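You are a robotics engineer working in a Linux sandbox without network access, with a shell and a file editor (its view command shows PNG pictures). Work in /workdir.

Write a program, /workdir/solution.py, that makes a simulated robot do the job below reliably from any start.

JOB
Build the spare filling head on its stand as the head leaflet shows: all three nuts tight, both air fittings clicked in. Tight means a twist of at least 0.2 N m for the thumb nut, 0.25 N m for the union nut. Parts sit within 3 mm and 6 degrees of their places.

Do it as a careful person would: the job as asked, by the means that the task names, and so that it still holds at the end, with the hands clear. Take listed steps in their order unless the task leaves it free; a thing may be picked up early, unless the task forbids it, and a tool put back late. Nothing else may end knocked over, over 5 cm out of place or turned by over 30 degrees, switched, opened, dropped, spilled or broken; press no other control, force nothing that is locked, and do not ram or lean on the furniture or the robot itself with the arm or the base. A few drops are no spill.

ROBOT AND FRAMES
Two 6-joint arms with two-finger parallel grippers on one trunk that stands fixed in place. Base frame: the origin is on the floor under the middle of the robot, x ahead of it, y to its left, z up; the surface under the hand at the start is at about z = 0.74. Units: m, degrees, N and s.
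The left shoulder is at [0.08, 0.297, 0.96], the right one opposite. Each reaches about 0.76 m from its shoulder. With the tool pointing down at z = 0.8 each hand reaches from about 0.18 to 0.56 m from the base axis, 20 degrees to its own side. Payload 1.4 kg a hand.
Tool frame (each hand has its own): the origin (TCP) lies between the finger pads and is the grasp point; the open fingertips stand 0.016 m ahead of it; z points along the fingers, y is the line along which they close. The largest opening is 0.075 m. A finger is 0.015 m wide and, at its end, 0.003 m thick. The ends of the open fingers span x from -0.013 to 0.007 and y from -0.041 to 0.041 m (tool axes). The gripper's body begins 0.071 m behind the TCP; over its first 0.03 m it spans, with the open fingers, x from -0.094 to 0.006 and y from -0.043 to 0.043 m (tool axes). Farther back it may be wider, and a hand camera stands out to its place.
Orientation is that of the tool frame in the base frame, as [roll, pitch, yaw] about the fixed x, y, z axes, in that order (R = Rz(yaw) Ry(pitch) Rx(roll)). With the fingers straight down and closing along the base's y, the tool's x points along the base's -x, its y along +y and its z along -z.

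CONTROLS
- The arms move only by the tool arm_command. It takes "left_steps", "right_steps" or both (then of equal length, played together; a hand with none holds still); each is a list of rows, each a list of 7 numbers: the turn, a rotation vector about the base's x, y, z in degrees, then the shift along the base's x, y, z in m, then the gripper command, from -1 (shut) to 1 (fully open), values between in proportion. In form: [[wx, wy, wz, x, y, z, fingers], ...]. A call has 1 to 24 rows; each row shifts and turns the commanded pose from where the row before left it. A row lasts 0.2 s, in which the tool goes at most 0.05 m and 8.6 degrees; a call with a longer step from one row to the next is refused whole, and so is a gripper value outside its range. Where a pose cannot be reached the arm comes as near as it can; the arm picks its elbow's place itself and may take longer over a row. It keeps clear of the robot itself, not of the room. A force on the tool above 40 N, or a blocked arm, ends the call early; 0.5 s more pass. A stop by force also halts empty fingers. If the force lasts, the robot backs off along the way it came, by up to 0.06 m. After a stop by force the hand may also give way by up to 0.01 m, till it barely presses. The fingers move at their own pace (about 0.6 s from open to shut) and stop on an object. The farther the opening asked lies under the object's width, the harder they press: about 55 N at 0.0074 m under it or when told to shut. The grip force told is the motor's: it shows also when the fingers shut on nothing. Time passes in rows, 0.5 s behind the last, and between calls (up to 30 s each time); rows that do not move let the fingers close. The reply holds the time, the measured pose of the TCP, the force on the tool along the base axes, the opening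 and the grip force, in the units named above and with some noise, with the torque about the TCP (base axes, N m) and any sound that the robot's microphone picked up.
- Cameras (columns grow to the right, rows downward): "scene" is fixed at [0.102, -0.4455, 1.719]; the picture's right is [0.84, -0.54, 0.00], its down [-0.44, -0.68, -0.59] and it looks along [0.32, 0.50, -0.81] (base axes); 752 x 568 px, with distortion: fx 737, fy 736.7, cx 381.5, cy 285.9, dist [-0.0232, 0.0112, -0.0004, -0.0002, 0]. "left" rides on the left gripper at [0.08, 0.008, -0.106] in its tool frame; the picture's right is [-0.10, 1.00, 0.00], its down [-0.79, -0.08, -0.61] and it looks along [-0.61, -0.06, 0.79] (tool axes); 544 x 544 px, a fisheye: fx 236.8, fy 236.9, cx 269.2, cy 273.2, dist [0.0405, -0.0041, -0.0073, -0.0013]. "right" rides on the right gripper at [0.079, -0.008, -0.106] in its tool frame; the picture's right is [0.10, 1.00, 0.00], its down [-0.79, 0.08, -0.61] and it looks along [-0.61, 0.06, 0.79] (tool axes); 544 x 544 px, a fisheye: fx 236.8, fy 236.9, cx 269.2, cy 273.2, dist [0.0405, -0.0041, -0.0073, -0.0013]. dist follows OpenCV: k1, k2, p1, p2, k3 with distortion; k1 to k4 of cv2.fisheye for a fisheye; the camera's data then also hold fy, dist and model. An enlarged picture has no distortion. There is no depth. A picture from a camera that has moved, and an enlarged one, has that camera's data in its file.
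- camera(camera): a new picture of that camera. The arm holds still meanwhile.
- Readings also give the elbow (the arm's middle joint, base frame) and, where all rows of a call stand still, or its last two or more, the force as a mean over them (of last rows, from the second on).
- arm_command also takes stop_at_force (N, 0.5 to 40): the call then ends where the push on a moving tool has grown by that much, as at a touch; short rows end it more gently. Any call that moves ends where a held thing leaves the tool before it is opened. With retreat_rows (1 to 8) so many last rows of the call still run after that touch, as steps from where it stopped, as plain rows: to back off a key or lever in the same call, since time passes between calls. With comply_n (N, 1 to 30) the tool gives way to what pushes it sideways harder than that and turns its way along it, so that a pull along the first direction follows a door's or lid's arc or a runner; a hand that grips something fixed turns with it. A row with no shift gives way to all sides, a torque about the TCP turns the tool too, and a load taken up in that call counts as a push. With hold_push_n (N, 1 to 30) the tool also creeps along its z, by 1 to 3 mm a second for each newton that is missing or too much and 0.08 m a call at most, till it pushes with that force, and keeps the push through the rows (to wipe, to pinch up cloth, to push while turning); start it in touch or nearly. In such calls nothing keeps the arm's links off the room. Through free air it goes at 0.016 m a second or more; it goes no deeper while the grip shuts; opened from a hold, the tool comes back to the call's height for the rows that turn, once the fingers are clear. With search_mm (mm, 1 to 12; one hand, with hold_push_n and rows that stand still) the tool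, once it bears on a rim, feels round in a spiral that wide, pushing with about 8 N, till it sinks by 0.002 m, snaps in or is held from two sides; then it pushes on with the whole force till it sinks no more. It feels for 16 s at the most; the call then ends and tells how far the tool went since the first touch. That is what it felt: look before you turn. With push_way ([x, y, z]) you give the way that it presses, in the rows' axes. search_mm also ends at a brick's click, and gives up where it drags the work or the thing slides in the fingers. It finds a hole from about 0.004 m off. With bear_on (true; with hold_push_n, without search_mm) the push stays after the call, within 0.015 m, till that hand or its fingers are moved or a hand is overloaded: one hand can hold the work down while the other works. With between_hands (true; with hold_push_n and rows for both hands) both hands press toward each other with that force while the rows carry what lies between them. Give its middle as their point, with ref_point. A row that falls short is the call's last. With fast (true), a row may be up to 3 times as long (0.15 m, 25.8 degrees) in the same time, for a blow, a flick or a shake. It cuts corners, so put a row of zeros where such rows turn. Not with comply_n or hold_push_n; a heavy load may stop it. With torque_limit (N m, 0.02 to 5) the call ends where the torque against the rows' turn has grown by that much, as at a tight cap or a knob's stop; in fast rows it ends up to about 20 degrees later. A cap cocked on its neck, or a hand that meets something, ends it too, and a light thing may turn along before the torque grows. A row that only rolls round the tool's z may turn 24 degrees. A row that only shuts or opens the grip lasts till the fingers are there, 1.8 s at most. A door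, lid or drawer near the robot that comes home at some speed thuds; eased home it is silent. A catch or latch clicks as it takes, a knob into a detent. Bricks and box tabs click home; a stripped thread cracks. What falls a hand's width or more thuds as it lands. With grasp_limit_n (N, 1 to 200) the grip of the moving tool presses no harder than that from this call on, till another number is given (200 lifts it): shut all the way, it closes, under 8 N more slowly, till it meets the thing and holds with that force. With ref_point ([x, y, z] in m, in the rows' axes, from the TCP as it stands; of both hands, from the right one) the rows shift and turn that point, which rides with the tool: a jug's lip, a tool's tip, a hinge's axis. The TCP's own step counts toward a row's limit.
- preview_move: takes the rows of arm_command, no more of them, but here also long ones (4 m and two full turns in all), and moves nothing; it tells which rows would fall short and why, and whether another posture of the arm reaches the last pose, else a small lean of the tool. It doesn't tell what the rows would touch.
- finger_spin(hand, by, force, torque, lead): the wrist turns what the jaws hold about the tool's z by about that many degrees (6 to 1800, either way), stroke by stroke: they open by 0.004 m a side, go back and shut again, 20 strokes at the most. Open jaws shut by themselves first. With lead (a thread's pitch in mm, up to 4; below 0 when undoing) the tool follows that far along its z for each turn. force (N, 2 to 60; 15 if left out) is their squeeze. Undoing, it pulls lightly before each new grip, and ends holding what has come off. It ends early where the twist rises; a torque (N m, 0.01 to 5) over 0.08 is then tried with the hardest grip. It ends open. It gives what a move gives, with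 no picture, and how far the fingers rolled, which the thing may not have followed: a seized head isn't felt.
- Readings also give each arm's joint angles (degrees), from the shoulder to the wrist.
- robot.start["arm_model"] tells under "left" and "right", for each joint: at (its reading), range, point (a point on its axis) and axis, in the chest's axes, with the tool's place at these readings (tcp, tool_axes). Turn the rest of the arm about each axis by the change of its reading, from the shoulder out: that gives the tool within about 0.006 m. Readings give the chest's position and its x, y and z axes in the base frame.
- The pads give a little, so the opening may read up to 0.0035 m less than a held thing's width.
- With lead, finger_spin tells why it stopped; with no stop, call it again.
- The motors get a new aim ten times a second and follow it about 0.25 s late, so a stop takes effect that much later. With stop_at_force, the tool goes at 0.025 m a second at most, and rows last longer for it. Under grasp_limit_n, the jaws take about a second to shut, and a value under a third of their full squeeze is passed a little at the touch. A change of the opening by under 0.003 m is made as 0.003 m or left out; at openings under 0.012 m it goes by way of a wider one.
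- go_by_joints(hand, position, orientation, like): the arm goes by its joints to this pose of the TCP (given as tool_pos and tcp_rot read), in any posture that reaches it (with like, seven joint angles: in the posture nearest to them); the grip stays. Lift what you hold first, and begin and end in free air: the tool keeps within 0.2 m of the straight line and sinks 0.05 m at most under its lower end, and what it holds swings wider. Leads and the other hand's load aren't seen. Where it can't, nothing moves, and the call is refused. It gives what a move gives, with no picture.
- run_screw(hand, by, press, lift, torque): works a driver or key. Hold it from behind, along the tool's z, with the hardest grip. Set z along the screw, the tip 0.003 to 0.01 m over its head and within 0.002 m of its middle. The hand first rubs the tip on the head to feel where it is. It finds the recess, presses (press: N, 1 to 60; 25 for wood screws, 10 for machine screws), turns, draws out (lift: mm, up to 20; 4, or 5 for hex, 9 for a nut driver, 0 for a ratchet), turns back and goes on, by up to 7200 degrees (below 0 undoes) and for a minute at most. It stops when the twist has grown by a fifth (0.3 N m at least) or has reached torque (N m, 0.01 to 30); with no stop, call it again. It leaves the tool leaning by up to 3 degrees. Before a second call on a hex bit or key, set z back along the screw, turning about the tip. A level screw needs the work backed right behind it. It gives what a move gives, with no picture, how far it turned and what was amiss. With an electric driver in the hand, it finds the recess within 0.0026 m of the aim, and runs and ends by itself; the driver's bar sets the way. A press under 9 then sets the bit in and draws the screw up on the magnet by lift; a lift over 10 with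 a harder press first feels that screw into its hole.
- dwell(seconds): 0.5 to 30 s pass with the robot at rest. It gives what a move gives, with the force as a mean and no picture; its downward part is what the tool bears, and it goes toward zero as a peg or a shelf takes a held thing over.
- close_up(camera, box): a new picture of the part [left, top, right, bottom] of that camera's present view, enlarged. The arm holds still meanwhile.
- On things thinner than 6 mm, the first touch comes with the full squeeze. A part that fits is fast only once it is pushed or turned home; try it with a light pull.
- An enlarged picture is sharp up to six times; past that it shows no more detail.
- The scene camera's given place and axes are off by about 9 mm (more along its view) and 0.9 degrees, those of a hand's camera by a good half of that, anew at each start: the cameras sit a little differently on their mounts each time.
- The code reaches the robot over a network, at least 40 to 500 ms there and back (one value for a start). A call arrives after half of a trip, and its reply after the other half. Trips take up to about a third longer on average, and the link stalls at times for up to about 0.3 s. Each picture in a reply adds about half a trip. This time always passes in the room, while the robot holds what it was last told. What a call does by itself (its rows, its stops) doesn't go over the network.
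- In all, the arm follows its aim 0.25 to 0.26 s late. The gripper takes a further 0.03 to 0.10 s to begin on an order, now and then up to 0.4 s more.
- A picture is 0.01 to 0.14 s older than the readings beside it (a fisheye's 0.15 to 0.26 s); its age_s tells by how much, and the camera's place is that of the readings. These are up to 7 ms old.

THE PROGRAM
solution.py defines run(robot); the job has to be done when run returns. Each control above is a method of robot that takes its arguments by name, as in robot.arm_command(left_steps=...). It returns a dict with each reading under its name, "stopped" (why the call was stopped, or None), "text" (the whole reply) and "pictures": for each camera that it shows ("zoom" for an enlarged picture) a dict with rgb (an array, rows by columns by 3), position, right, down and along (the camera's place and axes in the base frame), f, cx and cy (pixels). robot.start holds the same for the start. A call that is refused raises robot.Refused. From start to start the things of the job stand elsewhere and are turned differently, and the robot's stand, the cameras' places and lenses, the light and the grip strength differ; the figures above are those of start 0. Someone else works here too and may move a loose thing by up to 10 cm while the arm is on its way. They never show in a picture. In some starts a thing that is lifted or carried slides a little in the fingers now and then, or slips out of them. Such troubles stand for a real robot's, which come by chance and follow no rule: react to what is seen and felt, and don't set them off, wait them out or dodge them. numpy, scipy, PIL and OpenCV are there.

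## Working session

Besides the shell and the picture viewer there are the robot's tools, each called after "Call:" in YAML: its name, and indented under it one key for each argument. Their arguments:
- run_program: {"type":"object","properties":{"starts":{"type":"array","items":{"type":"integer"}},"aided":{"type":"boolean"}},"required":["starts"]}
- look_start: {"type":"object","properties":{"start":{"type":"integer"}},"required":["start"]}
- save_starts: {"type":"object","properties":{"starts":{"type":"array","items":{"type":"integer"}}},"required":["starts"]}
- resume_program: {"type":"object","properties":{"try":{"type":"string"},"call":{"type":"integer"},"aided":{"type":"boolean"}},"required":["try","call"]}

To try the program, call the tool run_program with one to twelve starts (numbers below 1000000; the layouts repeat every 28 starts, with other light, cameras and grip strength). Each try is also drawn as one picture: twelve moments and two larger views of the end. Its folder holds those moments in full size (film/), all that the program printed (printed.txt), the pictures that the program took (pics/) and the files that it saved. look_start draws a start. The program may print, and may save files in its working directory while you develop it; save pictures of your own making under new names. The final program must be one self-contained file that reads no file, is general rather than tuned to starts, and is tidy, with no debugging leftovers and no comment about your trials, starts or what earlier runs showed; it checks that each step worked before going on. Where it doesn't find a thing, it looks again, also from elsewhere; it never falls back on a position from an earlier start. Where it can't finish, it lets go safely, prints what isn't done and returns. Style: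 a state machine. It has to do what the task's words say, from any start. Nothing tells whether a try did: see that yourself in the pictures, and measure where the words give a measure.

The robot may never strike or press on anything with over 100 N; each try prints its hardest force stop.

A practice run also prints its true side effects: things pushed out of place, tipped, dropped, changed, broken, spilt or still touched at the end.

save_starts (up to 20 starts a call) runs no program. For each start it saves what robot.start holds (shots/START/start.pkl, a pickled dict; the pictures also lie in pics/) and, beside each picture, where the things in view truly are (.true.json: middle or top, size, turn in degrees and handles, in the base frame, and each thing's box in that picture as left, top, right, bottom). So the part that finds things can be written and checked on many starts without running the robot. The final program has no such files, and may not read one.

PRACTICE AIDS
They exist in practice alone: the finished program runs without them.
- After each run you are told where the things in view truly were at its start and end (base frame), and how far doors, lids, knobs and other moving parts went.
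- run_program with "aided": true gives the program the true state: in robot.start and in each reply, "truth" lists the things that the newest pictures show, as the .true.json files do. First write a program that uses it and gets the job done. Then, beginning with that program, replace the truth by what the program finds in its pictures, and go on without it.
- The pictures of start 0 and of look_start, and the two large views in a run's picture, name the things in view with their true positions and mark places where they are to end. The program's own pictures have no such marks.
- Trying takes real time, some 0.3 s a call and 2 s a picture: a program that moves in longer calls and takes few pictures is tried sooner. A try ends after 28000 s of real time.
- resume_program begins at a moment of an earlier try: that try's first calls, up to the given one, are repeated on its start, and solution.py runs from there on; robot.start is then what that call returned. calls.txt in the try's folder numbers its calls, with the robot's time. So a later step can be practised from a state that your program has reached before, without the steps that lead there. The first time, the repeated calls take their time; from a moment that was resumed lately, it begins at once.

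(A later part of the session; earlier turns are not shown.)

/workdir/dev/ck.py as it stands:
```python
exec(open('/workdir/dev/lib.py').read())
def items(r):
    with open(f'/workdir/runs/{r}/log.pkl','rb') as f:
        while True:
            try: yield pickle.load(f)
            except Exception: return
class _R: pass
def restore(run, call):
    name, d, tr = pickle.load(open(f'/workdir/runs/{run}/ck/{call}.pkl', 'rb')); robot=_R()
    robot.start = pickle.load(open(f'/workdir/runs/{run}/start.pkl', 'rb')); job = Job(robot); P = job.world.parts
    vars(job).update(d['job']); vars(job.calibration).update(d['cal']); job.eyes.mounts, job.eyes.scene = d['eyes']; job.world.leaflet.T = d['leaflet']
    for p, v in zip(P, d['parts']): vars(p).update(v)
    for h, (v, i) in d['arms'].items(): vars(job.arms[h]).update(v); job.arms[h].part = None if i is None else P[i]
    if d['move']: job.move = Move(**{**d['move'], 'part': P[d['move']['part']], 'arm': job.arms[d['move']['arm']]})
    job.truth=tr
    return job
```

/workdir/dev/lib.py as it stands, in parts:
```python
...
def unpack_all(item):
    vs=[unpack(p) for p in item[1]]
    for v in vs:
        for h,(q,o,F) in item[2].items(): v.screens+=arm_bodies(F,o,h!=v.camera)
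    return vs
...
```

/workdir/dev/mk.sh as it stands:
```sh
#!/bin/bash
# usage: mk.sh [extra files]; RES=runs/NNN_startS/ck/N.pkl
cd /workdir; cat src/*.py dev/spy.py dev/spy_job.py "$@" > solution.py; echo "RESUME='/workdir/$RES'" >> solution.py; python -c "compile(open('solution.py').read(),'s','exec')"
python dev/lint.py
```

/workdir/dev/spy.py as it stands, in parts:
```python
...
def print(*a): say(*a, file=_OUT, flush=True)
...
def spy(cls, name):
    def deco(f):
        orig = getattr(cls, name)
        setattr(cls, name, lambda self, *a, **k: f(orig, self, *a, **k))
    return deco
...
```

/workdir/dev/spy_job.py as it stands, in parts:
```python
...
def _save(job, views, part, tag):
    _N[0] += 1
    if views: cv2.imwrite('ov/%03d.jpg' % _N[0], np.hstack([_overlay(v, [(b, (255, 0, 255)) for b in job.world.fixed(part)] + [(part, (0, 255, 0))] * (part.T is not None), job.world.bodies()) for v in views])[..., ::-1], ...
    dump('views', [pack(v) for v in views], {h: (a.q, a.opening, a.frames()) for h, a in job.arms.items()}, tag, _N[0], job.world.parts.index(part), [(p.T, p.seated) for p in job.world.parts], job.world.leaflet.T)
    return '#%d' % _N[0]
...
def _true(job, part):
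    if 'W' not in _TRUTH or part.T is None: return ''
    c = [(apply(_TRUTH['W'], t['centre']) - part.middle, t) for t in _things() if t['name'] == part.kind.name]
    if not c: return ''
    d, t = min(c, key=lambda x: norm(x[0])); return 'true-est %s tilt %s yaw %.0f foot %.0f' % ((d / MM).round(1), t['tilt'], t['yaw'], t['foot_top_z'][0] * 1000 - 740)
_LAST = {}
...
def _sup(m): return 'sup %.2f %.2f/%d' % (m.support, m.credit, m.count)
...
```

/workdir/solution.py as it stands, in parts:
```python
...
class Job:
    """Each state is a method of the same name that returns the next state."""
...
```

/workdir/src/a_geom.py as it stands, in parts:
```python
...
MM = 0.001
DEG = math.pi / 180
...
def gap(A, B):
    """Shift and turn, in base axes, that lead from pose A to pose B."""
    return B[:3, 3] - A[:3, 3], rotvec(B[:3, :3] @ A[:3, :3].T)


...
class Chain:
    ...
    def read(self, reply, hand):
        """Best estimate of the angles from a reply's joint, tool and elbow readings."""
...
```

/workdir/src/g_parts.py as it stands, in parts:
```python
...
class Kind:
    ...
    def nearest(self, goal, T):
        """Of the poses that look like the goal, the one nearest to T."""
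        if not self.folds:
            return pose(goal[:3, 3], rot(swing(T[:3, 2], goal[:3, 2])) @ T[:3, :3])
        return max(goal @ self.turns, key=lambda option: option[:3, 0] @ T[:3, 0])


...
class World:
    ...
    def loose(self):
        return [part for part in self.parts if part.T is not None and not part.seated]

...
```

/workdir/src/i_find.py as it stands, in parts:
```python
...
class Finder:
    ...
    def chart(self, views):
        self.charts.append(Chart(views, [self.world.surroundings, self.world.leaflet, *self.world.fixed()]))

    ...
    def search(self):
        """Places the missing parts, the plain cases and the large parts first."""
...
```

```bash
cd /workdir && cat src/j_plan.py src/h_sight.py
```

```text
# --------------------------------------------------------------------------
# Planning: grips, places to set a part down, and ways through the air
# --------------------------------------------------------------------------

PARK = np.array([0, -40, 35, 75, 0, 0]) * DEG
HOVER = 28 * MM


@dataclasses.dataclass
class Move:
    """One carry of a part: the tool's poses at both ends, and the part's pose at the end."""
    cost: float
    part: Part
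    arm: Arm
    width: float
    opening: float
    grip: np.ndarray
    place: np.ndarray
    goal: np.ndarray
    final: bool
    tight: bool = False
    origin: np.ndarray = None
    setbacks: int = 0


class Planner:
    MARGINS = np.array([9, 5.5, 3]) * MM
    SKEWS = np.array([0, -22, 22, -44, 44]) * DEG
    ROOMY, AIRY = 8 * MM, 18 * MM

    def __init__(self, arms, calibration, world):
        self.arms, self.calibration, self.world = arms, calibration, world
        self.daring = 0

    def slack(self, arm, postures, opening, bodies, enough, floor=None, load=()):
        """How far the arm keeps clear beyond its margins; fingertips may come down to a floor."""
        centres, radii = arm_balls(arm.frames(postures), opening, load)
        if floor is not None:
            centres[..., 2] += np.clip(floor + 9 * MM - centres[..., 2], 0, 4.5 * MM) * (radii < 2.6 * MM)
        return clearance(centres, radii, [*bodies, self.world.surroundings, Body(TRUNK, self.calibration.base)], enough)

    def entry(self, part):
        """The height over its seat at which a part is well clear of what it goes into."""
        lifts = np.arange(0, 140, 2) * MM
        points = apply(part.drawn, part.kind.points) + lifts[:, None, None] * EZ
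        far = clearance(points, np.zeros(points.shape[1]), self.world.before(part), 20 * MM)
        return lifts[far < 11 * MM].max()

    def effort(self, arm, tools, lifts):
        """How awkward these tool poses are for an arm, and its postures there at each lift."""
        postures = arm.solve(np.stack([shifted(tools, EZ * lift) for lift in lifts], -3))
        room = arm.chain.room(postures).min(-1)
        cost = 2 * np.maximum(0, 1 - room / (22 * DEG)) ** 2 + postures[..., 0, 4:] ** 2 @ [0.5, 0.25]
        return np.where(room > (2 if self.daring else 4.5) * DEG, cost, np.inf), postures

    def tools(self, part, T, skews):
        """For each grip of a part at pose T: the tool's poses, and how far each is askew to a lying part."""
        grips = part.kind.grips[0][:, None]
        if part.kind.folds or abs(T[2, 2]) > 0.9:
            return T @ part.kind.turns @ grips, np.zeros(len(part.kind.turns))
        tools = T @ hinge(2, bearing(T[2, :2]) + np.array([0, math.pi])) @ grips
        tools, skews = np.repeat(tools @ pose(PAD), len(skews), 1), np.tile(skews, 2)
        tools[..., :3, :3] = hinge(2, skews)[:, :3, :3] @ tools[..., :3, :3]
        return tools @ pose(-PAD), abs(skews)

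    def holds(self, arm, part, T, lift, bodies=None, seat=False, wanted=True):
        """For each grip of a part at pose T: the least cost, the tool's pose, the opening and if it is a tight place."""
        _, widths, costs = part.kind.grips
        tools, skews = self.tools(part, T, self.SKEWS if T is part.T else [0])
        cost, postures = self.effort(arm, tools, np.linspace(0, 1, 3) ** 1.5 * lift)
        cost[(abs(tools[..., 2, 1]) > 0.2) | (tools[..., 2, 2] > 0.2) | ~np.reshape(wanted, (-1, 1))] = np.inf
        cost += ((np.arccos(np.clip(-tools[..., 2, 2], -1, 1)) - 20 * DEG) / ((40 if seat else 60) * DEG)) ** 2
        cost += costs[:, None] + skews / (11 * DEG)
        spans = (widths[:, None] + 16 * MM * np.sin(skews)) / np.cos(skews)
        openings, tight = np.zeros(cost.shape), np.zeros(cost.shape, bool)
        for span in np.unique(spans[np.isfinite(cost) & (spans < OPEN - 6 * MM)]) if bodies is not None else ():
            chosen, tried = np.nonzero(np.isfinite(cost) & (spans == span)), np.minimum(span + 2 * self.MARGINS, OPEN)
            slack = np.array([self.slack(arm, postures[chosen].reshape(-1, 6), opening, bodies, self.ROOMY,
                                         part.floor(T)).reshape(-1, 3).min(1) for opening in tried])
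            crowding = 2 * (1 - slack / self.ROOMY) ** 2 + [[0], [0.3 * (not seat)], [2]] - np.minimum(slack, 0) / MM
            crowding[slack < -(2 + self.daring) * MM * (T is part.T)] = np.inf
            cost[chosen] += crowding.min(0)
            openings[chosen], tight[chosen] = tried[crowding.argmin(0)], crowding.min(0) > 1.8
        best = np.arange(len(cost)), cost.argmin(1)
        return cost[best], tools[best], openings[best], tight[best]

    def seat_holds(self, arm, part, bodies):
        T = shifted(part.drawn, EZ * part.kind.drop)
        return self.holds(arm, part, T, self.entry(part) - part.kind.drop, bodies, seat=True)

    @functools.lru_cache(maxsize=40)
    def later_holds(self, arm, part):
        return self.seat_holds(arm, part, self.world.before(part))

    @staticmethod
    def move(part, arm, pick, place, goal, final):
        best = (pick[0] + place[0]).argmin()
        return Move(pick[0][best] + place[0][best], part, arm, part.kind.grips[1][best], pick[2][best],
                    inv(part.T) @ pick[1][best], place[1][best], goal, final, pick[3][best])

    def direct(self, part, bodies):
        """The best move that takes a part straight to its seat; its cost may be infinite."""
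        moves = []
        for arm in self.arms.values():
            pick = self.holds(arm, part, part.T, HOVER, bodies)
            moves.append(self.move(part, arm, pick, self.seat_holds(arm, part, bodies), part.seat, True))
        return min(moves, key=lambda move: move.cost)

    def onward(self, part, T, bodies=None):
        """The cost of taking a part from pose T to its seat when its turn has come."""
        costs = []
        for arm in self.arms.values():
            seat = self.later_holds(arm, part)[0]
            costs.append((self.holds(arm, part, T, HOVER, bodies, wanted=np.isfinite(seat))[0] + seat).min())
        return min(costs)

    def spots(self, part):
        """Free places on the table, each with a cost for how cramped it is."""
        cells = self.world.grid(15 * MM).reshape(-1, 3)
        columns = cells[:, None] + np.array([4, 20, 60])[:, None] * EZ * MM
        things = [body for body in self.world.bodies(part) if body is not self.world.table]
        free = np.minimum(clearance(columns, np.zeros(3), things, 0.2), (cells[:, :2] - self.world.AREA[0]).min(1))
        free -= np.sort(part.shape.high - part.shape.low)[1] / 2
        shoulders = np.array([apply(self.calibration.base, arm.chain.foot) for arm in self.arms.values()])
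        away = np.linalg.norm((cells[:, None] - shoulders)[..., :2], axis=-1)
        cost = 2 * np.maximum(0, 1 - free / (45 * MM)) ** 2
        rank = np.where(free > 12 * MM, cost + (away.min(1) / 0.1 - 3.6) ** 2 + away.max(1) / 0.3, np.inf)
        found = []
        while len(found) < 10 and np.isfinite(rank.min()):
            found.append((cells[rank.argmin()], cost[rank.argmin()]))
            rank[np.linalg.norm(cells - found[-1][0], axis=1) < 60 * MM] = np.inf
        return found

    def stage(self, part, keep_clear=None):
        """The best move that sets a part down where it can be taken to its seat from, or None."""
        bodies = self.world.bodies(part)
        picks = {arm: self.holds(arm, part, part.T, HOVER, bodies) for arm in self.arms.values()}
        picks = {arm: pick for arm, pick in picks.items() if np.isfinite(pick[0]).any()}
        things = [body for body in bodies if body is not self.world.table]
        rests = [rest for rest in part.kind.rests if rest[2, 2] > 0.9 or (abs(rest[2, 2]) < 0.13 and part.T[2, 2] < 0.9)]
        options = []
        for (spot, cramped), rest in itertools.product(self.spots(part) if picks else (), rests):
            period = 360 if rest[2, 2] < 0.9 else 360 // (part.kind.folds or 360)
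            for turn in range(0, period, 30):
                T = hinge(2, turn * DEG, spot) @ rest
                points = apply(T, part.kind.points)
                if clearance(points[None], np.zeros(len(points)), things, 20 * MM)[0] < 10 * MM:
                    continue
                if keep_clear is not None and norm(spot - keep_clear) < 0.15:
                    continue
                onward = self.onward(part, T) if part.T[2, 2] > -0.9 else min(self.onward(part, T), 9)
                for arm, pick in picks.items() if np.isfinite(onward) else ():
                    options.append((cramped + onward + (pick[0] + self.holds(arm, part, T, HOVER)[0]).min(), cramped, arm, T))
        moves, later = [], self.world.before(part) + [p for p in self.world.loose() if p is not part]
        for hope, cramped, arm, T in sorted(options, key=lambda option: option[0])[:40]:
            if not np.isfinite(hope) or len(moves) == 5:
                break
            place = self.holds(arm, part, T, HOVER, bodies, wanted=np.isfinite(picks[arm][0]))
            move = self.move(part, arm, picks[arm], place, T, False)
            if np.isfinite(move.cost) and part.T[2, 2] > -0.9:
                move.cost += cramped + self.onward(part, T, later)
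            if np.isfinite(move.cost):
                moves.append(move)
        return min(moves, key=lambda move: move.cost, default=None)

    def unblock(self, part):
        """A move that takes away the nearest loose part that hems this one in, or None."""
        near = sorted((p for p in self.world.loose() if p is not part), key=lambda p: norm(p.middle - part.middle))
        for hope in (self.direct, self.any_hold):
            for count, neighbour in enumerate(near):
                if np.isfinite(hope(part, self.world.bodies(part, *near[:count + 1])).cost):
                    move = self.stage(neighbour, keep_clear=part.middle)
                    if move:
                        return move
        return None

    def any_hold(self, part, bodies):
        picks = [(arm, self.holds(arm, part, part.T, HOVER, bodies)) for arm in self.arms.values()]
        return min((self.move(part, arm, pick, pick, part.T, False) for arm, pick in picks), key=lambda move: move.cost)

    def in_the_way(self, part):
        """Tells if a loose part has to be moved before the head is built up over it or in front of it."""
        points = abs(apply(part.T, part.kind.points))
        if ((points[:, 0] < 134 * MM) & (points[:, 1] < 42 * MM)).any():
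            return True
        later = self.any_hold(part, self.world.before(part)).cost
        return later > self.any_hold(part, self.world.before(self.world.parts[0])).cost + 1.5

    def plan(self, part):
        """The next move toward seating a part, with narrower margins if need be; or None."""
        for self.daring in (0, 1.5, 3):
            move = self.next_move(part)
            if move:
                break
        self.daring = 0
        return move

    def next_move(self, part):
        direct = self.direct(part, self.world.bodies(part))
        staged = self.stage(part) if direct.cost > 6 else None
        if staged and staged.cost < direct.cost + 1 - 2 * part.handled:
            return staged
        return direct if np.isfinite(direct.cost) else self.unblock(part)

    def sweep(self, part):
        """The best stroke round a nut, as a move with a grip for each 10 degrees."""
        angles, options = np.arange(720, 0, -10) * DEG, []
        for arm, (grip, width, _) in itertools.product(self.arms.values(), zip(*part.kind.grips)):
            if grip[0, 2] > -0.1 and grip[2, 2] < -0.49:
                tools, opening = hinge(2, angles) @ grip, min(width + 22 * MM, OPEN)
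                postures = arm.solve(part.drawn @ tools)
                friction = abs(np.gradient(postures, 10 * DEG, axis=0)) @ (Arm.STIFFNESS * Arm.DRAG[0])
                free = (arm.chain.room(postures) > 9 * DEG) & (abs(postures[:, 4]) < 65 * DEG) & (friction < 3.5)
                free &= arm.chain.room(arm.solve(shifted(part.drawn, EZ * HOVER) @ tools)) > 3 * DEG
                free &= self.slack(arm, postures, opening, self.world.bodies(part), self.ROOMY, part.kind.seat) > 0
                for run in ndimage.find_objects(ndimage.label(free)[0]):
                    spare = max(0, len(tools[run]) - 17) // 2
                    run = slice(run[0].start + spare, run[0].stop - spare)
                    if len(tools[run]) > 5:
                        cost = 5 * friction[run].mean() - len(tools[run])
                        options.append(Move(cost, part, arm, width, opening, tools[run], None, part.seat, True))
        if not options:
            raise Trouble(f"no room to turn the {part.kind.name}")
        return min(options, key=lambda move: move.cost)

    def ladder(self, arm, q):
        """Ways out of a posture: straight up by more and more, and then also back."""
        T = arm.frames(q)[-1]
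        back = (apply(self.calibration.base, arm.chain.foot) - T[:3, 3]) * [1, 1, 0]
        back *= max(0, 1 - 0.3 / norm(back))
        ways, up = [[q]], [q]
        for lift in np.array([25, 55, 95, 140, 190, 245, 300]) * MM:
            if T[2, 3] + lift < 0.36:
                over, aside = (np.clip(arm.solve(shifted(T, EZ * lift + shift)), arm.chain.low + 4 * DEG,
                                       arm.chain.high - 4 * DEG) for shift in (0, back))
                up = up + [over]
                ways += [up, up + [aside]]
        return ways

    def route(self, arm, goal):
        """Postures that lead an arm to this one clear of everything, or None."""
        mate = arm.mate
        bodies = self.world.bodies(arm.part) + arm_bodies(mate.frames(), mate.opening)
        load = [np.insert(apply(arm.hold, arm.part.kind.points), 3, 0, axis=1)] if arm.part else []

        @functools.cache
        def slack(a, b):
            postures = np.linspace(a, b, 2 + int(max(abs(np.subtract(a, b)) * [3, 3, 2, 1.5, 1, 1]) / (6 * DEG)))
            return self.slack(arm, postures, max(arm.opening, arm.grip), bodies, self.AIRY, load=load).min()

        def length(way):
            return (abs(np.diff(way, axis=0)) / Arm.STRIDE).max(1).sum()

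        def climbs(way):
            least = min(slack(way[0], way[0]) - 1.5 * MM, 3 * MM)
            return all(slack(a, b) >= least for a, b in itertools.pairwise(way))

        outs, ins = ([way for way in (list(map(tuple, way)) for way in self.ladder(arm, q)) if climbs(way)]
                     for q in (arm.q, goal))
        ways = sorted(itertools.product(outs, ins), key=lambda pair: length(pair[0] + pair[1][::-1]))
        for wanted in (self.AIRY, self.AIRY / 2, 2 * MM):
            for out, home in ways:
                if slack(out[-1], home[-1]) >= wanted:
                    return list(np.array(out[1:] + home[::-1]))
        return None


# --------------------------------------------------------------------------
# Taking pictures whose viewpoints are known
# --------------------------------------------------------------------------

class Eyes:
    """The three cameras."""
    MOST_ZOOM = 6
    SCENE_SPREAD = np.diag([5 * MM, 5 * MM, 8 * MM] + [0.9 * DEG] * 3)

    def __init__(self, robot, arms, calibration, world):
        self.robot, self.arms, self.calibration, self.world = robot, arms, calibration, world
        self.first = robot.start["pictures"]
        self.mounts = {hand: inv(arm.chain.tool(arm.q)) @ View(self.first[hand]).told for hand, arm in arms.items()}
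        self.scene = calibration.base @ View(self.first["scene"]).told

    def view(self, camera, picture=None, postures=None):
        """A view from this camera with the arms where they are, or in other postures."""
        view = View(picture or self.first[camera])
        frames = {hand: arm.frames((postures or {}).get(hand)) for hand, arm in self.arms.items()}
        view.camera = camera
        view.T = self.scene if camera == "scene" else frames[camera][-1] @ self.mounts[camera]
        for hand, arm in self.arms.items():
            view.screens += arm_bodies(frames[hand], arm.opening, hand != camera)
        return view

    def take(self, camera):
        return self.view(camera, self.robot.camera(camera=camera)["pictures"][camera])

    def enlarge(self, camera, middle, zoom):
        size = self.view(camera).lens.size
        span = np.rint(size / np.clip(zoom, 1.5, self.MOST_ZOOM))
        middle = np.clip(middle, span / 2, size - span / 2)
        while camera in HANDS and norm(abs(middle - size / 2) + span / 2) > 0.6 * size[0]:
            middle += 0.03 * (size / 2 - middle)
        corner = np.clip(np.rint(middle - span / 2), 0, size - span)
        reply = self.robot.close_up(camera=camera, box=[int(edge) for edge in (*corner, *corner + span)])
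        return self.view(camera, reply["pictures"]["zoom"])

    def zoom(self, camera, points):
        """An enlarged picture that just holds these points."""
        whole = self.view(camera)
        pixels = np.clip(whole.pixels(points), 0, whole.lens.size)
        low, high = pixels.min(0), pixels.max(0)
        return self.enlarge(camera, (low + high) / 2, (whole.lens.size / (high - low + 1)).min())

    def visible(self, view, points, bodies=()):
        return view.lens.covers(view.pixels(points)) & in_sight(points, view.eye, [*view.screens, *bodies])

    def tiles(self, camera, points, zoom, most):
        """Enlarged pictures that together show these points."""
        whole = self.view(camera)
        pixels = whole.pixels(points[self.visible(whole, points, [self.world.leaflet])])
        pixels = pixels[whole.lens.covers(pixels, 22 * whole.lens.fisheye)]
        half, enough, views = whole.lens.size / zoom / 2, len(pixels) / 50, []
        while len(pixels) > enough and len(views) < most:
            inside = (abs(pixels[:, None] - pixels) < half - 3).all(-1)
            chosen = inside[inside.sum(1).argmax()]
            views.append(self.enlarge(camera, (pixels[chosen].min(0) + pixels[chosen].max(0)) / 2, zoom))
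            pixels = pixels[~chosen]
        return views

    def register(self, views, but=None):
        """Corrects the pose of views from one place by the fixed things in them; tells if it could."""
        camera = views[0].camera
        arm = self.arms.get(camera)
        if arm is None:
            about, spread = np.zeros(3), self.SCENE_SPREAD / (10 if but else 2)
        else:
            about, spread = arm.T[:3, 3], root(self.calibration.doubt(camera, arm.q)) * (1 if but else 2)
        match = Match(views, self.world.fixed(but), self.world.bodies(), about).fit(spread, 2 if but else 8)
        if match.support < 0.3 or match.count < 60:
            return False
        for view in views:
            view.T = inv(match.M) @ view.T
        if arm is not None and match.support > 0.38:
            self.calibration.learn(camera, arm.q, inv(match.M) @ arm.T, match.information / 2)
        return True

    def find_bench(self):
        """Finds the bench and the leaflet in the scene camera's picture."""
        view = self.take("scene")
        match = Match([view], self.world.bench, spacing=3).search(twists([EX * 0.25, EY * 0.12]), 2)
        view.T, base = inv(match.M) @ view.T, inv(match.M) @ self.calibration.base
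        match = Match([view], self.world.bench, spacing=3).fit(1.5 * self.SCENE_SPREAD, 25)
        if match.support < 0.3:
            raise Trouble("the stand is not in sight")
        self.scene = view.T = inv(match.M) @ view.T
        self.calibration.begin(base)
        tries = [Match([view], [Body(LEAFLET_EDGES, hinge(2, turn * DEG, EY * 0.15))], about=EY * 0.15)
                 .search(twists([EX * 0.16, EY * 0.09]), 2) for turn in range(-20, 21, 2)]
        best = max(tries, key=lambda match: match.score).refine(twists([EX * 0.1, EY * 0.1], [EZ * 3 * DEG]))
        self.world.leaflet.T = best.M @ best.bodies[0].T

    def find_mount(self, hand):
        """Finds how a hand's camera sits, by the fingers in its pictures."""
        arm = self.arms[hand]
        views = [self.take(hand), self.zoom(hand, apply(arm.T, np.array(box((-20, 10), (-28, 28), (-10, 20))) * MM))]
        fingers = [Body(shape, pose(EY * side * arm.opening / 2)) for side, shape in FINGER_EDGES.items()]
        for view in views:
            view.T, view.screens = self.mounts[hand], []
        rough = Match(views[:1], fingers, about=views[0].eye, spacing=2).search(twists(np.eye(3) * 14 * MM), 1.5)
        rough.refine(np.diag([5 * MM] * 3 + [0.5 * DEG] * 3))
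        fine = Match(views, fingers, about=views[0].eye, spacing=3)
        fine.twist = rough.twist
        fine.refine(np.diag([5 * MM] * 3 + [0.5 * DEG] * 3), (4, 3, 2, 1.5))
        if fine.support > 0.5:
            self.mounts[hand] = inv(fine.M) @ self.mounts[hand]
        return fine.support > 0.5
```

```bash
cd /workdir && cat > dev/exp2.py <<'EOF'
@spy(Job, 'check')
def _(orig, self):
    p = self.part
    try: return orig(self)
    finally:
        m = _LAST.get('seen')
        if m is not None and p.T is not None:
            d, w = gap(p.kind.nearest(p.seat, p.T), p.T)
            print('  checked', _save(self, m.views, p, 'check'), p.kind.name, _sup(m), 'off', d / MM, w / DEG, _true(self, p))
        elif m is not None: print('  checked', _save(self, m.views, p, 'check'), p.kind.name, _sup(m), 'NOT SEEN')
Job.MOST_TROUBLES = 14
EOF
ls runs/027_start0/ck | sort -n | tail -12; grep -n "SURVEY\|found" runs/027_start0/dev.txt | cut -c1-300; cat dev/lib.py
```

```text
1216.pkl
1241.pkl
1244.pkl
1247.pkl
1319.pkl
1322.pkl
1328.pkl
1333.pkl
1334.pkl
1365.pkl
1368.pkl
1371.pkl
71:SURVEY call 973 t 1488.5 cpu 30
73:  found 9 eye 71 [-92, -133, 23] | nut 58 [465, 108, 17] | fitting 60 [204, -157, 8][0.5, 0.87, -0.02] | fitting 51 [-220, -194, 7][-0.71, 0.71, -0.02] MISSING ['cap gripper']
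75:  found 18  MISSING ['cap gripper']
80:SURVEY call 1091 t 1629.2 cpu 79
82:  found 9 eye 71 [-92, -133, 23] | nut 57 [510, 60, 17] | fitting 60 [204, -157, 8][0.48, 0.88, -0.02] | fitting 53 [-220, -194, 7][-0.71, 0.71, -0.02] MISSING ['cap gripper']
84:  found 18  MISSING ['cap gripper']
176:CHOOSE: the cap gripper is not to be found
import sys,pickle,glob,json,time,os
sys.path[:0]=['/workdir/dev']
for _f in sorted(glob.glob('/workdir/src/*.py')): exec(compile(open(_f).read(),_f,'exec'))
from plot import panel,grid
np.set_printoptions(precision=2,suppress=True,linewidth=220)
def start(s): return pickle.load(open(f'/workdir/shots/{s}/start.pkl','rb'))
def truth(s):
    seen={}
    for c in ('scene','left','right'):
        for t in json.load(open(f'/workdir/shots/{s%28}/pics/000_{c}.true.json'))['things']: seen[(t['name'],tuple(t['centre']))]=t
    return list(seen.values())
def overlay(view,bodies,scale=1,crop=None,others=None,spacing=4,size=None):
    im=view.rgb; o=np.zeros(2)
    if crop is not None:
        px=view.pixels(apply(crop.T,crop.shape.corners)); c=(px.min(0)+px.max(0))/2; r=int((px.max(0)-px.min(0)).max()/2*1.05+4)
        o=np.rint(c-r); im=cv2.warpAffine(im,np.float32([[1,0,-o[0]],[0,1,-o[1]]]),(2*r,2*r))
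    if size: scale=size/im.shape[1]
    im=cv2.resize(im,None,fx=scale,fy=scale,interpolation=cv2.INTER_CUBIC)
    for k,b in enumerate(bodies):
        s=view.edges(b,bodies if others is None else others,spacing)
        if not len(s): continue
        for p in (view.draw(b.T,s)[1]-o+0.5)*scale-0.5:
            x,y=np.rint(p).astype(int)
            if 0<=x<im.shape[1] and 0<=y<im.shape[0]: im[y,x]=[(0,255,0),(255,0,255),(0,255,255),(255,60,0)][k%4]
    return im
__import__('pathlib').Path('/workdir/dev/p.png').unlink(missing_ok=True)
def silhouette(view,bodies,im=None,step=2):
    im=(255*(view.rgb/255)**0.7).astype(np.uint8) if im is None else im
    h,w=view.rgb.shape[:2]; px=np.stack(np.meshgrid(np.arange(0,w,step),np.arange(0,h,step)),-1)
    which=cast(bodies,view.eye,view.rays(px.reshape(-1,2)))[2].reshape(px.shape[:2])
    e=(which!=np.roll(which,1,0))|(which!=np.roll(which,1,1))
    im[px[e][:,1],px[e][:,0]]=(0,255,0); return im
def stand_of(s):
    g=[t for t in truth(s) if 'gasket' in t['name']][0]['centre']; o=np.round((np.array(g[:2])+[.16,.29]-[.015,.02])/.05)*.05+[.015,.02]
    return pose([*o,.74],rot(-EZ*90*DEG))
def load(d):
    out=[]
    with open(f'/workdir/{d}/log.pkl' if not d.startswith('/') else d+'/log.pkl','rb') as f:
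        while True:
            try: out.append(pickle.load(f))
            except Exception: return out
def unpack(p):
    v=View.__new__(View); v.rgb=cv2.imdecode(p['png'],1); v.lens=Lens.__new__(Lens); vars(v.lens).update(p['lens']); v.told,v.T,v.camera,v.screens=p['told'],p['T'],p['camera'],[]
    return v
def unpack_all(item):
    vs=[unpack(p) for p in item[1]]
    for v in vs:
        for h,(q,o,F) in item[2].items(): v.screens+=arm_bodies(F,o,h!=v.camera)
    return vs
cv2.setNumThreads(1)
```

```bash
cd /workdir && cat > dev/t.py <<'EOF'
exec(open('/workdir/dev/ck.py').read())
run='027_start0'
job=restore(run,973)
ch=[i for i in items(run) if i[0]=='chart' and 973<i[3]<1091]
F=job.finder; F.charts=[]; F.former=[(p.kind,p.T) for p in job.world.loose()]
print([(p.kind.name,(p.middle/MM).round()) for p in job.world.loose()])
for i in ch[:9]: F.chart(unpack_all(i))
for p in job.world.loose(): p.T=None
t=time.time(); F.search(); print(time.time()-t)
print([(p.kind.name,(p.middle/MM).round()) for p in job.world.loose()])
EOF
timeout 500 python dev/t.py
```

```text
[('photo eye', array([ -92., -132.,   23.])), ('cap gripper', array([-50.,  71.,  40.])), ('black air fitting', array([-220., -194.,    7.])), ('blue air fitting', array([ 208., -156.,    8.]))]
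13.231935977935791
[('union nut', array([465., 108.,  17.])), ('photo eye', array([ -92., -133.,   23.])), ('cap gripper', array([-50.,  71.,  40.])), ('black air fitting', array([-220., -194.,    7.])), ('blue air fitting', array([ 204., -157.,    8.]))]
```

```bash
cd /workdir && dev/mk.sh dev/exp2.py; df -h /workdir | tail -1; du -sh runs
```

```text
/dev/vda        252G  9.0G   73G  12% /
7.5G	runs
```

Call:
run_program:
  starts: [2,3,5,10,12,15,18,19]
  aided: true

```text
start 2: the program ran to its end; ended at 2244 s after 1593 calls; force stops 0; side effects: none; picture: runs/028_start2/film.png
truly, at the start (base frame, m): drip dish middle [0.419, -0.406, 0.749], turned -159.0 degrees; buffer middle [0.6, 0.143, 0.746], turned 97.0 degrees; buffer middle [0.399, -0.139, 0.746], turned -122.0 degrees; carrier plate middle [0.329, 0.033, 0.748], turned -78.0 degrees; valve body middle [0.584, -0.139, 0.779], turned -78.0 degrees; nozzle liner middle [0.445, 0.402, 0.791], turned 59.0 degrees; valve stem middle [0.294, 0.248, 0.789], turned 38.0 degrees; valve spring middle [0.59, -0.442, 0.753], turned 133.0 degrees; valve gasket middle [0.352, -0.274, 0.75], turned -94.0 degrees; air cylinder middle [0.497, -0.167, 0.764], turned -99.0 degrees; cap gripper middle [0.445, 0.132, 0.78], turned 78.0 degrees; photo eye middle [0.585, 0.202, 0.763], turned -89.0 degrees; thumb nut middle [0.445, -0.01, 0.75], turned -74.0 degrees; thumb nut middle [0.421, -0.261, 0.75], turned -76.0 degrees; union nut middle [0.6, -0.263, 0.757], turned 153.0 degrees; blue air fitting middle [0.508, 0.0, 0.756], turned 0.0 degrees
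truly, at the end (base frame, m): drip dish middle [0.514, -0.015, 0.757], turned -90.0 degrees; buffer middle [0.515, -0.096, 0.824], turned 105.0 degrees; carrier plate middle [0.515, 0.02, 0.838], turned -90.0 degrees; valve body middle [0.515, -0.015, 0.824], turned -90.0 degrees; nozzle liner middle [0.515, -0.015, 0.824], turned 9.0 degrees; valve stem middle [0.294, 0.248, 0.789], turned 38.0 degrees; valve spring middle [0.59, -0.442, 0.753], turned 133.0 degrees; valve gasket middle [0.352, -0.274, 0.75], turned -94.0 degrees; air cylinder middle [0.497, -0.167, 0.764], turned -99.0 degrees; cap gripper middle [0.445, 0.132, 0.78], turned 78.0 degrees; photo eye middle [0.585, 0.202, 0.763], turned -89.0 degrees; thumb nut middle [0.515, 0.135, 0.85], turned -73.0 degrees; thumb nut middle [0.515, -0.095, 0.85], turned -57.0 degrees; union nut middle [0.6, -0.263, 0.757], turned 153.0 degrees; blue air fitting middle [0.282, -0.066, 0.748], turned 30.0 degrees; black air fitting middle [0.301, -0.13, 0.747], turned 31.0 degrees
done 8 troubles 14 cpu 366 MB 410

start 3: the program ran to its end; ended at 2082 s after 1165 calls; force stops 0; side effects: none; picture: runs/028_start3/film.png
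truly, at the start (base frame, m): drip dish middle [0.406, -0.171, 0.749], turned 102.0 degrees; buffer middle [0.382, 0.273, 0.746], turned 81.0 degrees; buffer middle [0.351, -0.083, 0.746], turned 70.0 degrees; carrier plate middle [0.247, 0.159, 0.748], turned -89.0 degrees; valve body middle [0.541, -0.265, 0.779], turned 11.0 degrees; nozzle liner middle [0.645, 0.401, 0.791], turned -176.0 degrees; valve stem middle [0.567, 0.078, 0.789], turned -77.0 degrees; valve spring middle [0.385, 0.0, 0.753], turned -174.0 degrees; valve gasket middle [0.305, -0.17, 0.75], turned -90.0 degrees; air cylinder middle [0.543, -0.085, 0.764], turned 99.0 degrees; cap gripper middle [0.528, 0.287, 0.78], turned 114.0 degrees; photo eye middle [0.326, 0.266, 0.763], turned -176.0 degrees; thumb nut middle [0.546, 0.168, 0.75], turned -167.0 degrees; thumb nut middle [0.41, -0.282, 0.75], turned -107.0 degrees; union nut middle [0.451, -0.063, 0.757], turned -82.0 degrees; blue air fitting middle [0.369, 0.076, 0.748], turned -21.0 degrees
truly, at the end (base frame, m): drip dish middle [0.465, 0.086, 0.757], turned 90.0 degrees; buffer middle [0.466, 0.005, 0.824], turned 51.0 degrees; buffer middle [0.466, 0.235, 0.824], turned 106.0 degrees; carrier plate middle [0.465, 0.119, 0.838], turned -90.0 degrees; valve body middle [0.465, 0.084, 0.824], turned 89.0 degrees; air cylinder middle [0.465, 0.084, 0.893], turned 112.0 degrees; cap gripper middle [0.465, 0.156, 0.822], turned 90.0 degrees; photo eye middle [0.465, 0.199, 0.843], turned 147.0 degrees; thumb nut middle [0.465, 0.005, 0.85], turned 147.0 degrees; thumb nut middle [0.465, 0.235, 0.85], turned -45.0 degrees; union nut middle [0.465, 0.084, 0.871], turned -108.0 degrees; blue air fitting middle [0.465, 0.084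, 0.923], turned -150.0 degrees; black air fitting middle [0.465, 0.156, 0.868], turned -132.0 degrees; tap plunger middle [0.325, -0.465, 0.758], turned -90.0 degrees; tap plunger middle [0.395, -0.465, 0.758], turned -90.0 degrees; tap body middle [0.325, -0.537, 0.774], turned 0.0 degrees
done 17 troubles 0 cpu 162 MB 399

start 5: the program ran to its end; ended at 2728 s after 1713 calls; force stops 0; side effects: none; picture: runs/028_start5/film.png
truly, at the start (base frame, m): drip dish middle [0.755, -0.233, 0.749], turned -78.0 degrees; buffer middle [0.398, 0.483, 0.746], turned 99.0 degrees; buffer middle [0.44, -0.147, 0.746], turned -40.0 degrees; carrier plate middle [0.297, 0.119, 0.748], turned 88.0 degrees; valve body middle [0.518, -0.063, 0.779], turned 124.0 degrees; nozzle liner middle [0.717, 0.499, 0.791], turned -65.0 degrees; valve stem middle [0.363, 0.295, 0.789], turned -54.0 degrees; valve spring middle [0.447, -0.228, 0.753], turned 75.0 degrees; valve gasket middle [0.355, -0.17, 0.75], turned -90.0 degrees; air cylinder middle [0.369, -0.267, 0.764], turned -114.0 degrees; cap gripper middle [0.43, 0.17, 0.78], turned -6.0 degrees; photo eye middle [0.541, 0.485, 0.763], turned -175.0 degrees; thumb nut middle [0.442, 0.094, 0.75], turned -120.0 degrees; thumb nut middle [0.534, -0.295, 0.75], turned -35.0 degrees; union nut middle [0.395, 0.004, 0.757], turned -58.0 degrees; blue air fitting middle [0.62, 0.443, 0.748], turned 125.0 degrees
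truly, at the end (base frame, m): drip dish middle [0.515, 0.085, 0.757], turned -91.0 degrees; buffer middle [0.515, 0.234, 0.824], turned 55.0 degrees; carrier plate middle [0.515, 0.119, 0.838], turned -90.0 degrees; valve body middle [0.515, 0.084, 0.824], turned 89.0 degrees; air cylinder middle [0.515, 0.085, 0.893], turned -79.0 degrees; cap gripper middle [0.516, 0.156, 0.822], turned 90.0 degrees; photo eye middle [0.515, 0.2, 0.843], turned 104.0 degrees; thumb nut middle [0.515, 0.235, 0.85], turned -136.0 degrees; thumb nut middle [0.515, 0.005, 0.85], turned 101.0 degrees; union nut middle [0.515, 0.084, 0.871], turned -60.0 degrees; blue air fitting middle [0.515, 0.085, 0.923], turned -121.0 degrees; black air fitting middle [0.516, 0.156, 0.868], turned -158.0 degrees; tap plunger middle [0.375, -0.465, 0.758], turned -90.0 degrees; tap body middle [0.375, -0.537, 0.774], turned 0.0 degrees; tap plunger middle [0.445, -0.465, 0.758], turned -90.0 degrees; tap body middle [0.445, -0.537, 0.774], turned 0.0 degrees
done 17 troubles 8 cpu 345 MB 402

start 10: the program ran to its end; ended at 3098 s after 2077 calls; force stops 0; side effects: none; picture: runs/028_start10/film.png
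truly, at the start (base frame, m): drip dish middle [0.47, -0.422, 0.749], turned -132.0 degrees; buffer middle [0.337, 0.381, 0.746], turned 5.0 degrees; buffer middle [0.442, 0.102, 0.746], turned 91.0 degrees; carrier plate middle [0.326, 0.056, 0.748], turned -96.0 degrees; valve body middle [0.472, -0.201, 0.779], turned 100.0 degrees; nozzle liner middle [0.544, 0.173, 0.791], turned 96.0 degrees; valve stem middle [0.575, 0.026, 0.789], turned 139.0 degrees; valve spring middle [0.408, -0.342, 0.753], turned -68.0 degrees; valve gasket middle [0.355, -0.27, 0.75], turned -90.0 degrees; air cylinder middle [0.56, -0.281, 0.764], turned 89.0 degrees; cap gripper middle [0.737, 0.284, 0.78], turned -100.0 degrees; photo eye middle [0.615, 0.137, 0.763], turned 57.0 degrees; thumb nut middle [0.571, -0.221, 0.75], turned 110.0 degrees; thumb nut middle [0.289, -0.363, 0.75], turned 56.0 degrees; union nut middle [0.326, -0.161, 0.757], turned 167.0 degrees; black air fitting middle [0.437, 0.053, 0.747], turned -45.0 degrees
truly, at the end (base frame, m): drip dish middle [0.515, -0.015, 0.757], turned -91.0 degrees; buffer middle [0.514, -0.095, 0.824], turned -54.0 degrees; carrier plate middle [0.515, 0.02, 0.838], turned -90.0 degrees; valve body middle [0.515, -0.015, 0.824], turned 89.0 degrees; air cylinder middle [0.515, -0.015, 0.893], turned 114.0 degrees; cap gripper middle [0.516, 0.056, 0.822], turned -91.0 degrees; photo eye middle [0.516, 0.099, 0.843], turned 28.0 degrees; thumb nut middle [0.515, 0.135, 0.85], turned 83.0 degrees; thumb nut middle [0.515, -0.095, 0.85], turned 124.0 degrees; union nut middle [0.515, -0.015, 0.871], turned 146.0 degrees; blue air fitting middle [0.602, 0.268, 0.748], turned 129.0 degrees; black air fitting middle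 [0.516, 0.056, 0.868], turned -159.0 degrees; tap plunger middle [0.375, -0.565, 0.758], turned -90.0 degrees; tap plunger middle [0.445, -0.565, 0.758], turned -90.0 degrees
done 16 troubles 14 cpu 355 MB 407

start 12: the program ran to its end; ended at 2122 s after 1241 calls; force stops 0; side effects: none; picture: runs/028_start12/film.png
truly, at the start (base frame, m): drip dish middle [0.463, -0.23, 0.749], turned -42.0 degrees; buffer middle [0.362, 0.074, 0.746], turned 56.0 degrees; buffer middle [0.252, 0.43, 0.746], turned 84.0 degrees; carrier plate middle [0.248, 0.159, 0.748], turned -92.0 degrees; valve body middle [0.512, -0.067, 0.779], turned 45.0 degrees; nozzle liner middle [0.326, 0.137, 0.764], turned -120.0 degrees; valve stem middle [0.393, 0.255, 0.789], turned 86.0 degrees; valve spring middle [0.605, -0.24, 0.753], turned -129.0 degrees; valve gasket middle [0.302, -0.17, 0.75], turned -97.0 degrees; air cylinder middle [0.552, 0.125, 0.764], turned -95.0 degrees; cap gripper middle [0.651, 0.446, 0.78], turned 59.0 degrees; photo eye middle [0.523, 0.246, 0.763], turned 0.0 degrees; thumb nut middle [0.277, -0.019, 0.75], turned 110.0 degrees; thumb nut middle [0.371, -0.158, 0.75], turned 135.0 degrees; union nut middle [0.4, -0.042, 0.757], turned -98.0 degrees; blue air fitting middle [0.454, 0.093, 0.756], turned 11.0 degrees
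truly, at the end (base frame, m): drip dish middle [0.464, 0.084, 0.757], turned 90.0 degrees; buffer middle [0.465, 0.005, 0.824], turned -8.0 degrees; carrier plate middle [0.465, 0.119, 0.838], turned -90.0 degrees; valve body middle [0.465, 0.084, 0.824], turned 89.0 degrees; air cylinder middle [0.465, 0.084, 0.893], turned -108.0 degrees; cap gripper middle [0.465, 0.155, 0.822], turned 90.0 degrees; photo eye middle [0.465, 0.199, 0.843], turned -69.0 degrees; thumb nut middle [0.465, 0.235, 0.85], turned 165.0 degrees; thumb nut middle [0.465, 0.005, 0.85], turned 143.0 degrees; union nut middle [0.465, 0.084, 0.871], turned -108.0 degrees; blue air fitting middle [0.465, 0.084, 0.923], turned 99.0 degrees; black air fitting middle [0.465, 0.155, 0.868], turned 163.0 degrees; tap plunger middle [0.325, -0.465, 0.758], turned -90.0 degrees; tap plunger middle [0.395, -0.465, 0.758], turned -90.0 degrees; tap body middle [0.325, -0.537, 0.774], turned 0.0 degrees; tap body middle [0.395, -0.537, 0.774], turned 0.0 degrees
done 17 troubles 1 cpu 196 MB 408

start 15: the program ran to its end; ended at 1825 s after 1229 calls; force stops 0; side effects: none; picture: runs/028_start15/film.png
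truly, at the start (base frame, m): drip dish middle [0.641, -0.338, 0.749], turned 154.0 degrees; buffer middle [0.433, 0.028, 0.746], turned 112.0 degrees; buffer middle [0.406, 0.171, 0.746], turned -17.0 degrees; carrier plate middle [0.352, 0.004, 0.748], turned -95.0 degrees; valve body middle [0.569, -0.15, 0.779], turned 151.0 degrees; nozzle liner middle [0.541, 0.189, 0.774], turned -172.0 degrees; valve stem middle [0.314, 0.171, 0.789], turned 8.0 degrees; valve spring middle [0.712, -0.242, 0.753], turned 46.0 degrees; valve gasket middle [0.355, -0.27, 0.75], turned -90.0 degrees; air cylinder middle [0.47, -0.279, 0.764], turned -117.0 degrees; cap gripper middle [0.582, 0.032, 0.78], turned 100.0 degrees; photo eye middle [0.598, 0.257, 0.763], turned -69.0 degrees; thumb nut middle [0.569, -0.226, 0.75], turned 160.0 degrees; thumb nut middle [0.46, -0.129, 0.75], turned 60.0 degrees; union nut middle [0.431, -0.362, 0.757], turned -172.0 degrees; blue air fitting middle [0.488, 0.395, 0.748], turned 75.0 degrees
truly, at the end (base frame, m): drip dish middle [0.515, -0.015, 0.757], turned -89.0 degrees; buffer middle [0.515, -0.096, 0.824], turned -40.0 degrees; carrier plate middle [0.515, 0.019, 0.838], turned -90.0 degrees; valve body middle [0.515, -0.016, 0.824], turned -90.0 degrees; air cylinder middle [0.515, -0.016, 0.893], turned -97.0 degrees; cap gripper middle [0.33, -0.192, 0.78], turned 30.0 degrees; photo eye middle [0.598, 0.257, 0.763], turned -69.0 degrees; thumb nut middle [0.515, -0.095, 0.85], turned 176.0 degrees; thumb nut middle [0.515, 0.135, 0.85], turned 65.0 degrees; union nut middle [0.515, -0.016, 0.874], turned 36.0 degrees; blue air fitting middle [0.488, 0.395, 0.748], turned 75.0 degrees; black air fitting middle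 [0.287, 0.066, 0.747], turned -119.0 degrees; tap plunger middle [0.375, -0.565, 0.758], turned -90.0 degrees; tap plunger middle [0.445, -0.565, 0.758], turned -90.0 degrees
done 12 troubles 14 cpu 204 MB 413

start 18: the program ran to its end; ended at 2159 s after 1262 calls; force stops 0; side effects: none; picture: runs/028_start18/film.png
truly, at the start (base frame, m): drip dish middle [0.328, -0.311, 0.749], turned -129.0 degrees; buffer middle [0.391, 0.006, 0.746], turned 14.0 degrees; buffer middle [0.355, 0.46, 0.746], turned 46.0 degrees; carrier plate middle [0.316, 0.089, 0.748], turned 93.0 degrees; valve body middle [0.486, -0.153, 0.779], turned -101.0 degrees; nozzle liner middle [0.56, 0.097, 0.775], turned 93.0 degrees; valve stem middle [0.614, 0.394, 0.789], turned 149.0 degrees; valve spring middle [0.467, -0.33, 0.753], turned 15.0 degrees; valve gasket middle [0.305, -0.22, 0.75], turned -90.0 degrees; air cylinder middle [0.519, -0.25, 0.764], turned 65.0 degrees; cap gripper middle [0.392, 0.167, 0.78], turned 101.0 degrees; photo eye middle [0.434, 0.233, 0.763], turned -160.0 degrees; thumb nut middle [0.261, 0.399, 0.75], turned 180.0 degrees; thumb nut middle [0.526, -0.048, 0.75], turned -15.0 degrees; union nut middle [0.357, -0.13, 0.757], turned -161.0 degrees; blue air fitting middle [0.387, 0.067, 0.748], turned -13.0 degrees
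truly, at the end (base frame, m): drip dish middle [0.464, 0.034, 0.757], turned -90.0 degrees; carrier plate middle [0.466, 0.07, 0.838], turned -90.0 degrees; valve body middle [0.466, 0.035, 0.824], turned -91.0 degrees; air cylinder middle [0.465, 0.035, 0.893], turned 102.0 degrees; cap gripper middle [0.466, 0.106, 0.822], turned 91.0 degrees; photo eye middle [0.466, 0.15, 0.843], turned -169.0 degrees; thumb nut middle [0.465, -0.045, 0.85], turned 109.0 degrees; thumb nut middle [0.465, 0.185, 0.85], turned 135.0 degrees; union nut middle [0.466, 0.035, 0.871], turned -142.0 degrees; blue air fitting middle [0.465, 0.035, 0.923], turned -19.0 degrees; black air fitting middle [0.466, 0.106, 0.868], turned 179.0 degrees; tap plunger middle [0.325, -0.515, 0.758], turned -90.0 degrees; tap plunger middle [0.395, -0.515, 0.758], turned -90.0 degrees; tap body middle [0.325, -0.587, 0.774], turned 0.0 degrees; tap plunger middle [0.465, -0.515, 0.758], turned -90.0 degrees; tap body middle [0.395, -0.587, 0.774], turned 0.0 degrees
done 17 troubles 3 cpu 204 MB 422

start 19: the program ran to its end; ended at 2199 s after 1400 calls; force stops 0; side effects: none; picture: runs/028_start19/film.png
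truly, at the start (base frame, m): drip dish middle [0.619, -0.377, 0.749], turned -101.0 degrees; buffer middle [0.477, 0.133, 0.746], turned 161.0 degrees; buffer middle [0.45, 0.461, 0.746], turned 44.0 degrees; carrier plate middle [0.395, 0.079, 0.748], turned -96.0 degrees; valve body middle [0.735, -0.214, 0.779], turned -117.0 degrees; nozzle liner middle [0.738, 0.381, 0.791], turned -102.0 degrees; valve stem middle [0.386, 0.364, 0.789], turned 24.0 degrees; valve spring middle [0.451, -0.108, 0.753], turned -168.0 degrees; valve gasket middle [0.405, -0.22, 0.75], turned -90.0 degrees; air cylinder middle [0.519, -0.101, 0.764], turned -97.0 degrees; cap gripper middle [0.634, 0.16, 0.78], turned 168.0 degrees; photo eye middle [0.645, 0.373, 0.763], turned 158.0 degrees; thumb nut middle [0.455, -0.316, 0.75], turned 85.0 degrees; thumb nut middle [0.34, -0.279, 0.75], turned -96.0 degrees; union nut middle [0.504, -0.195, 0.757], turned -126.0 degrees; blue air fitting middle [0.5, 0.066, 0.748], turned -72.0 degrees
truly, at the end (base frame, m): drip dish middle [0.565, 0.035, 0.757], turned -90.0 degrees; buffer middle [0.565, 0.185, 0.824], turned 175.0 degrees; buffer middle [0.565, -0.046, 0.824], turned -6.0 degrees; carrier plate middle [0.565, 0.07, 0.838], turned -90.0 degrees; valve body middle [0.565, 0.035, 0.824], turned -91.0 degrees; nozzle liner middle [0.564, 0.036, 0.824], turned -137.0 degrees; air cylinder middle [0.565, 0.035, 0.893], turned -92.0 degrees; cap gripper middle [0.566, 0.107, 0.822], turned 90.0 degrees; photo eye middle [0.566, 0.15, 0.843], turned 86.0 degrees; thumb nut middle [0.565, 0.185, 0.85], turned 172.0 degrees; thumb nut middle [0.565, -0.045, 0.85], turned -68.0 degrees; union nut middle [0.565, 0.035,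 0.871], turned -117.0 degrees; blue air fitting middle [0.565, 0.035, 0.923], turned -179.0 degrees; black air fitting middle [0.566, 0.107, 0.868], turned -179.0 degrees; tap plunger middle [0.425, -0.515, 0.758], turned -90.0 degrees; tap body middle [0.425, -0.587, 0.774], turned 0.0 degrees
done 17 troubles 1 cpu 199 MB 428
```

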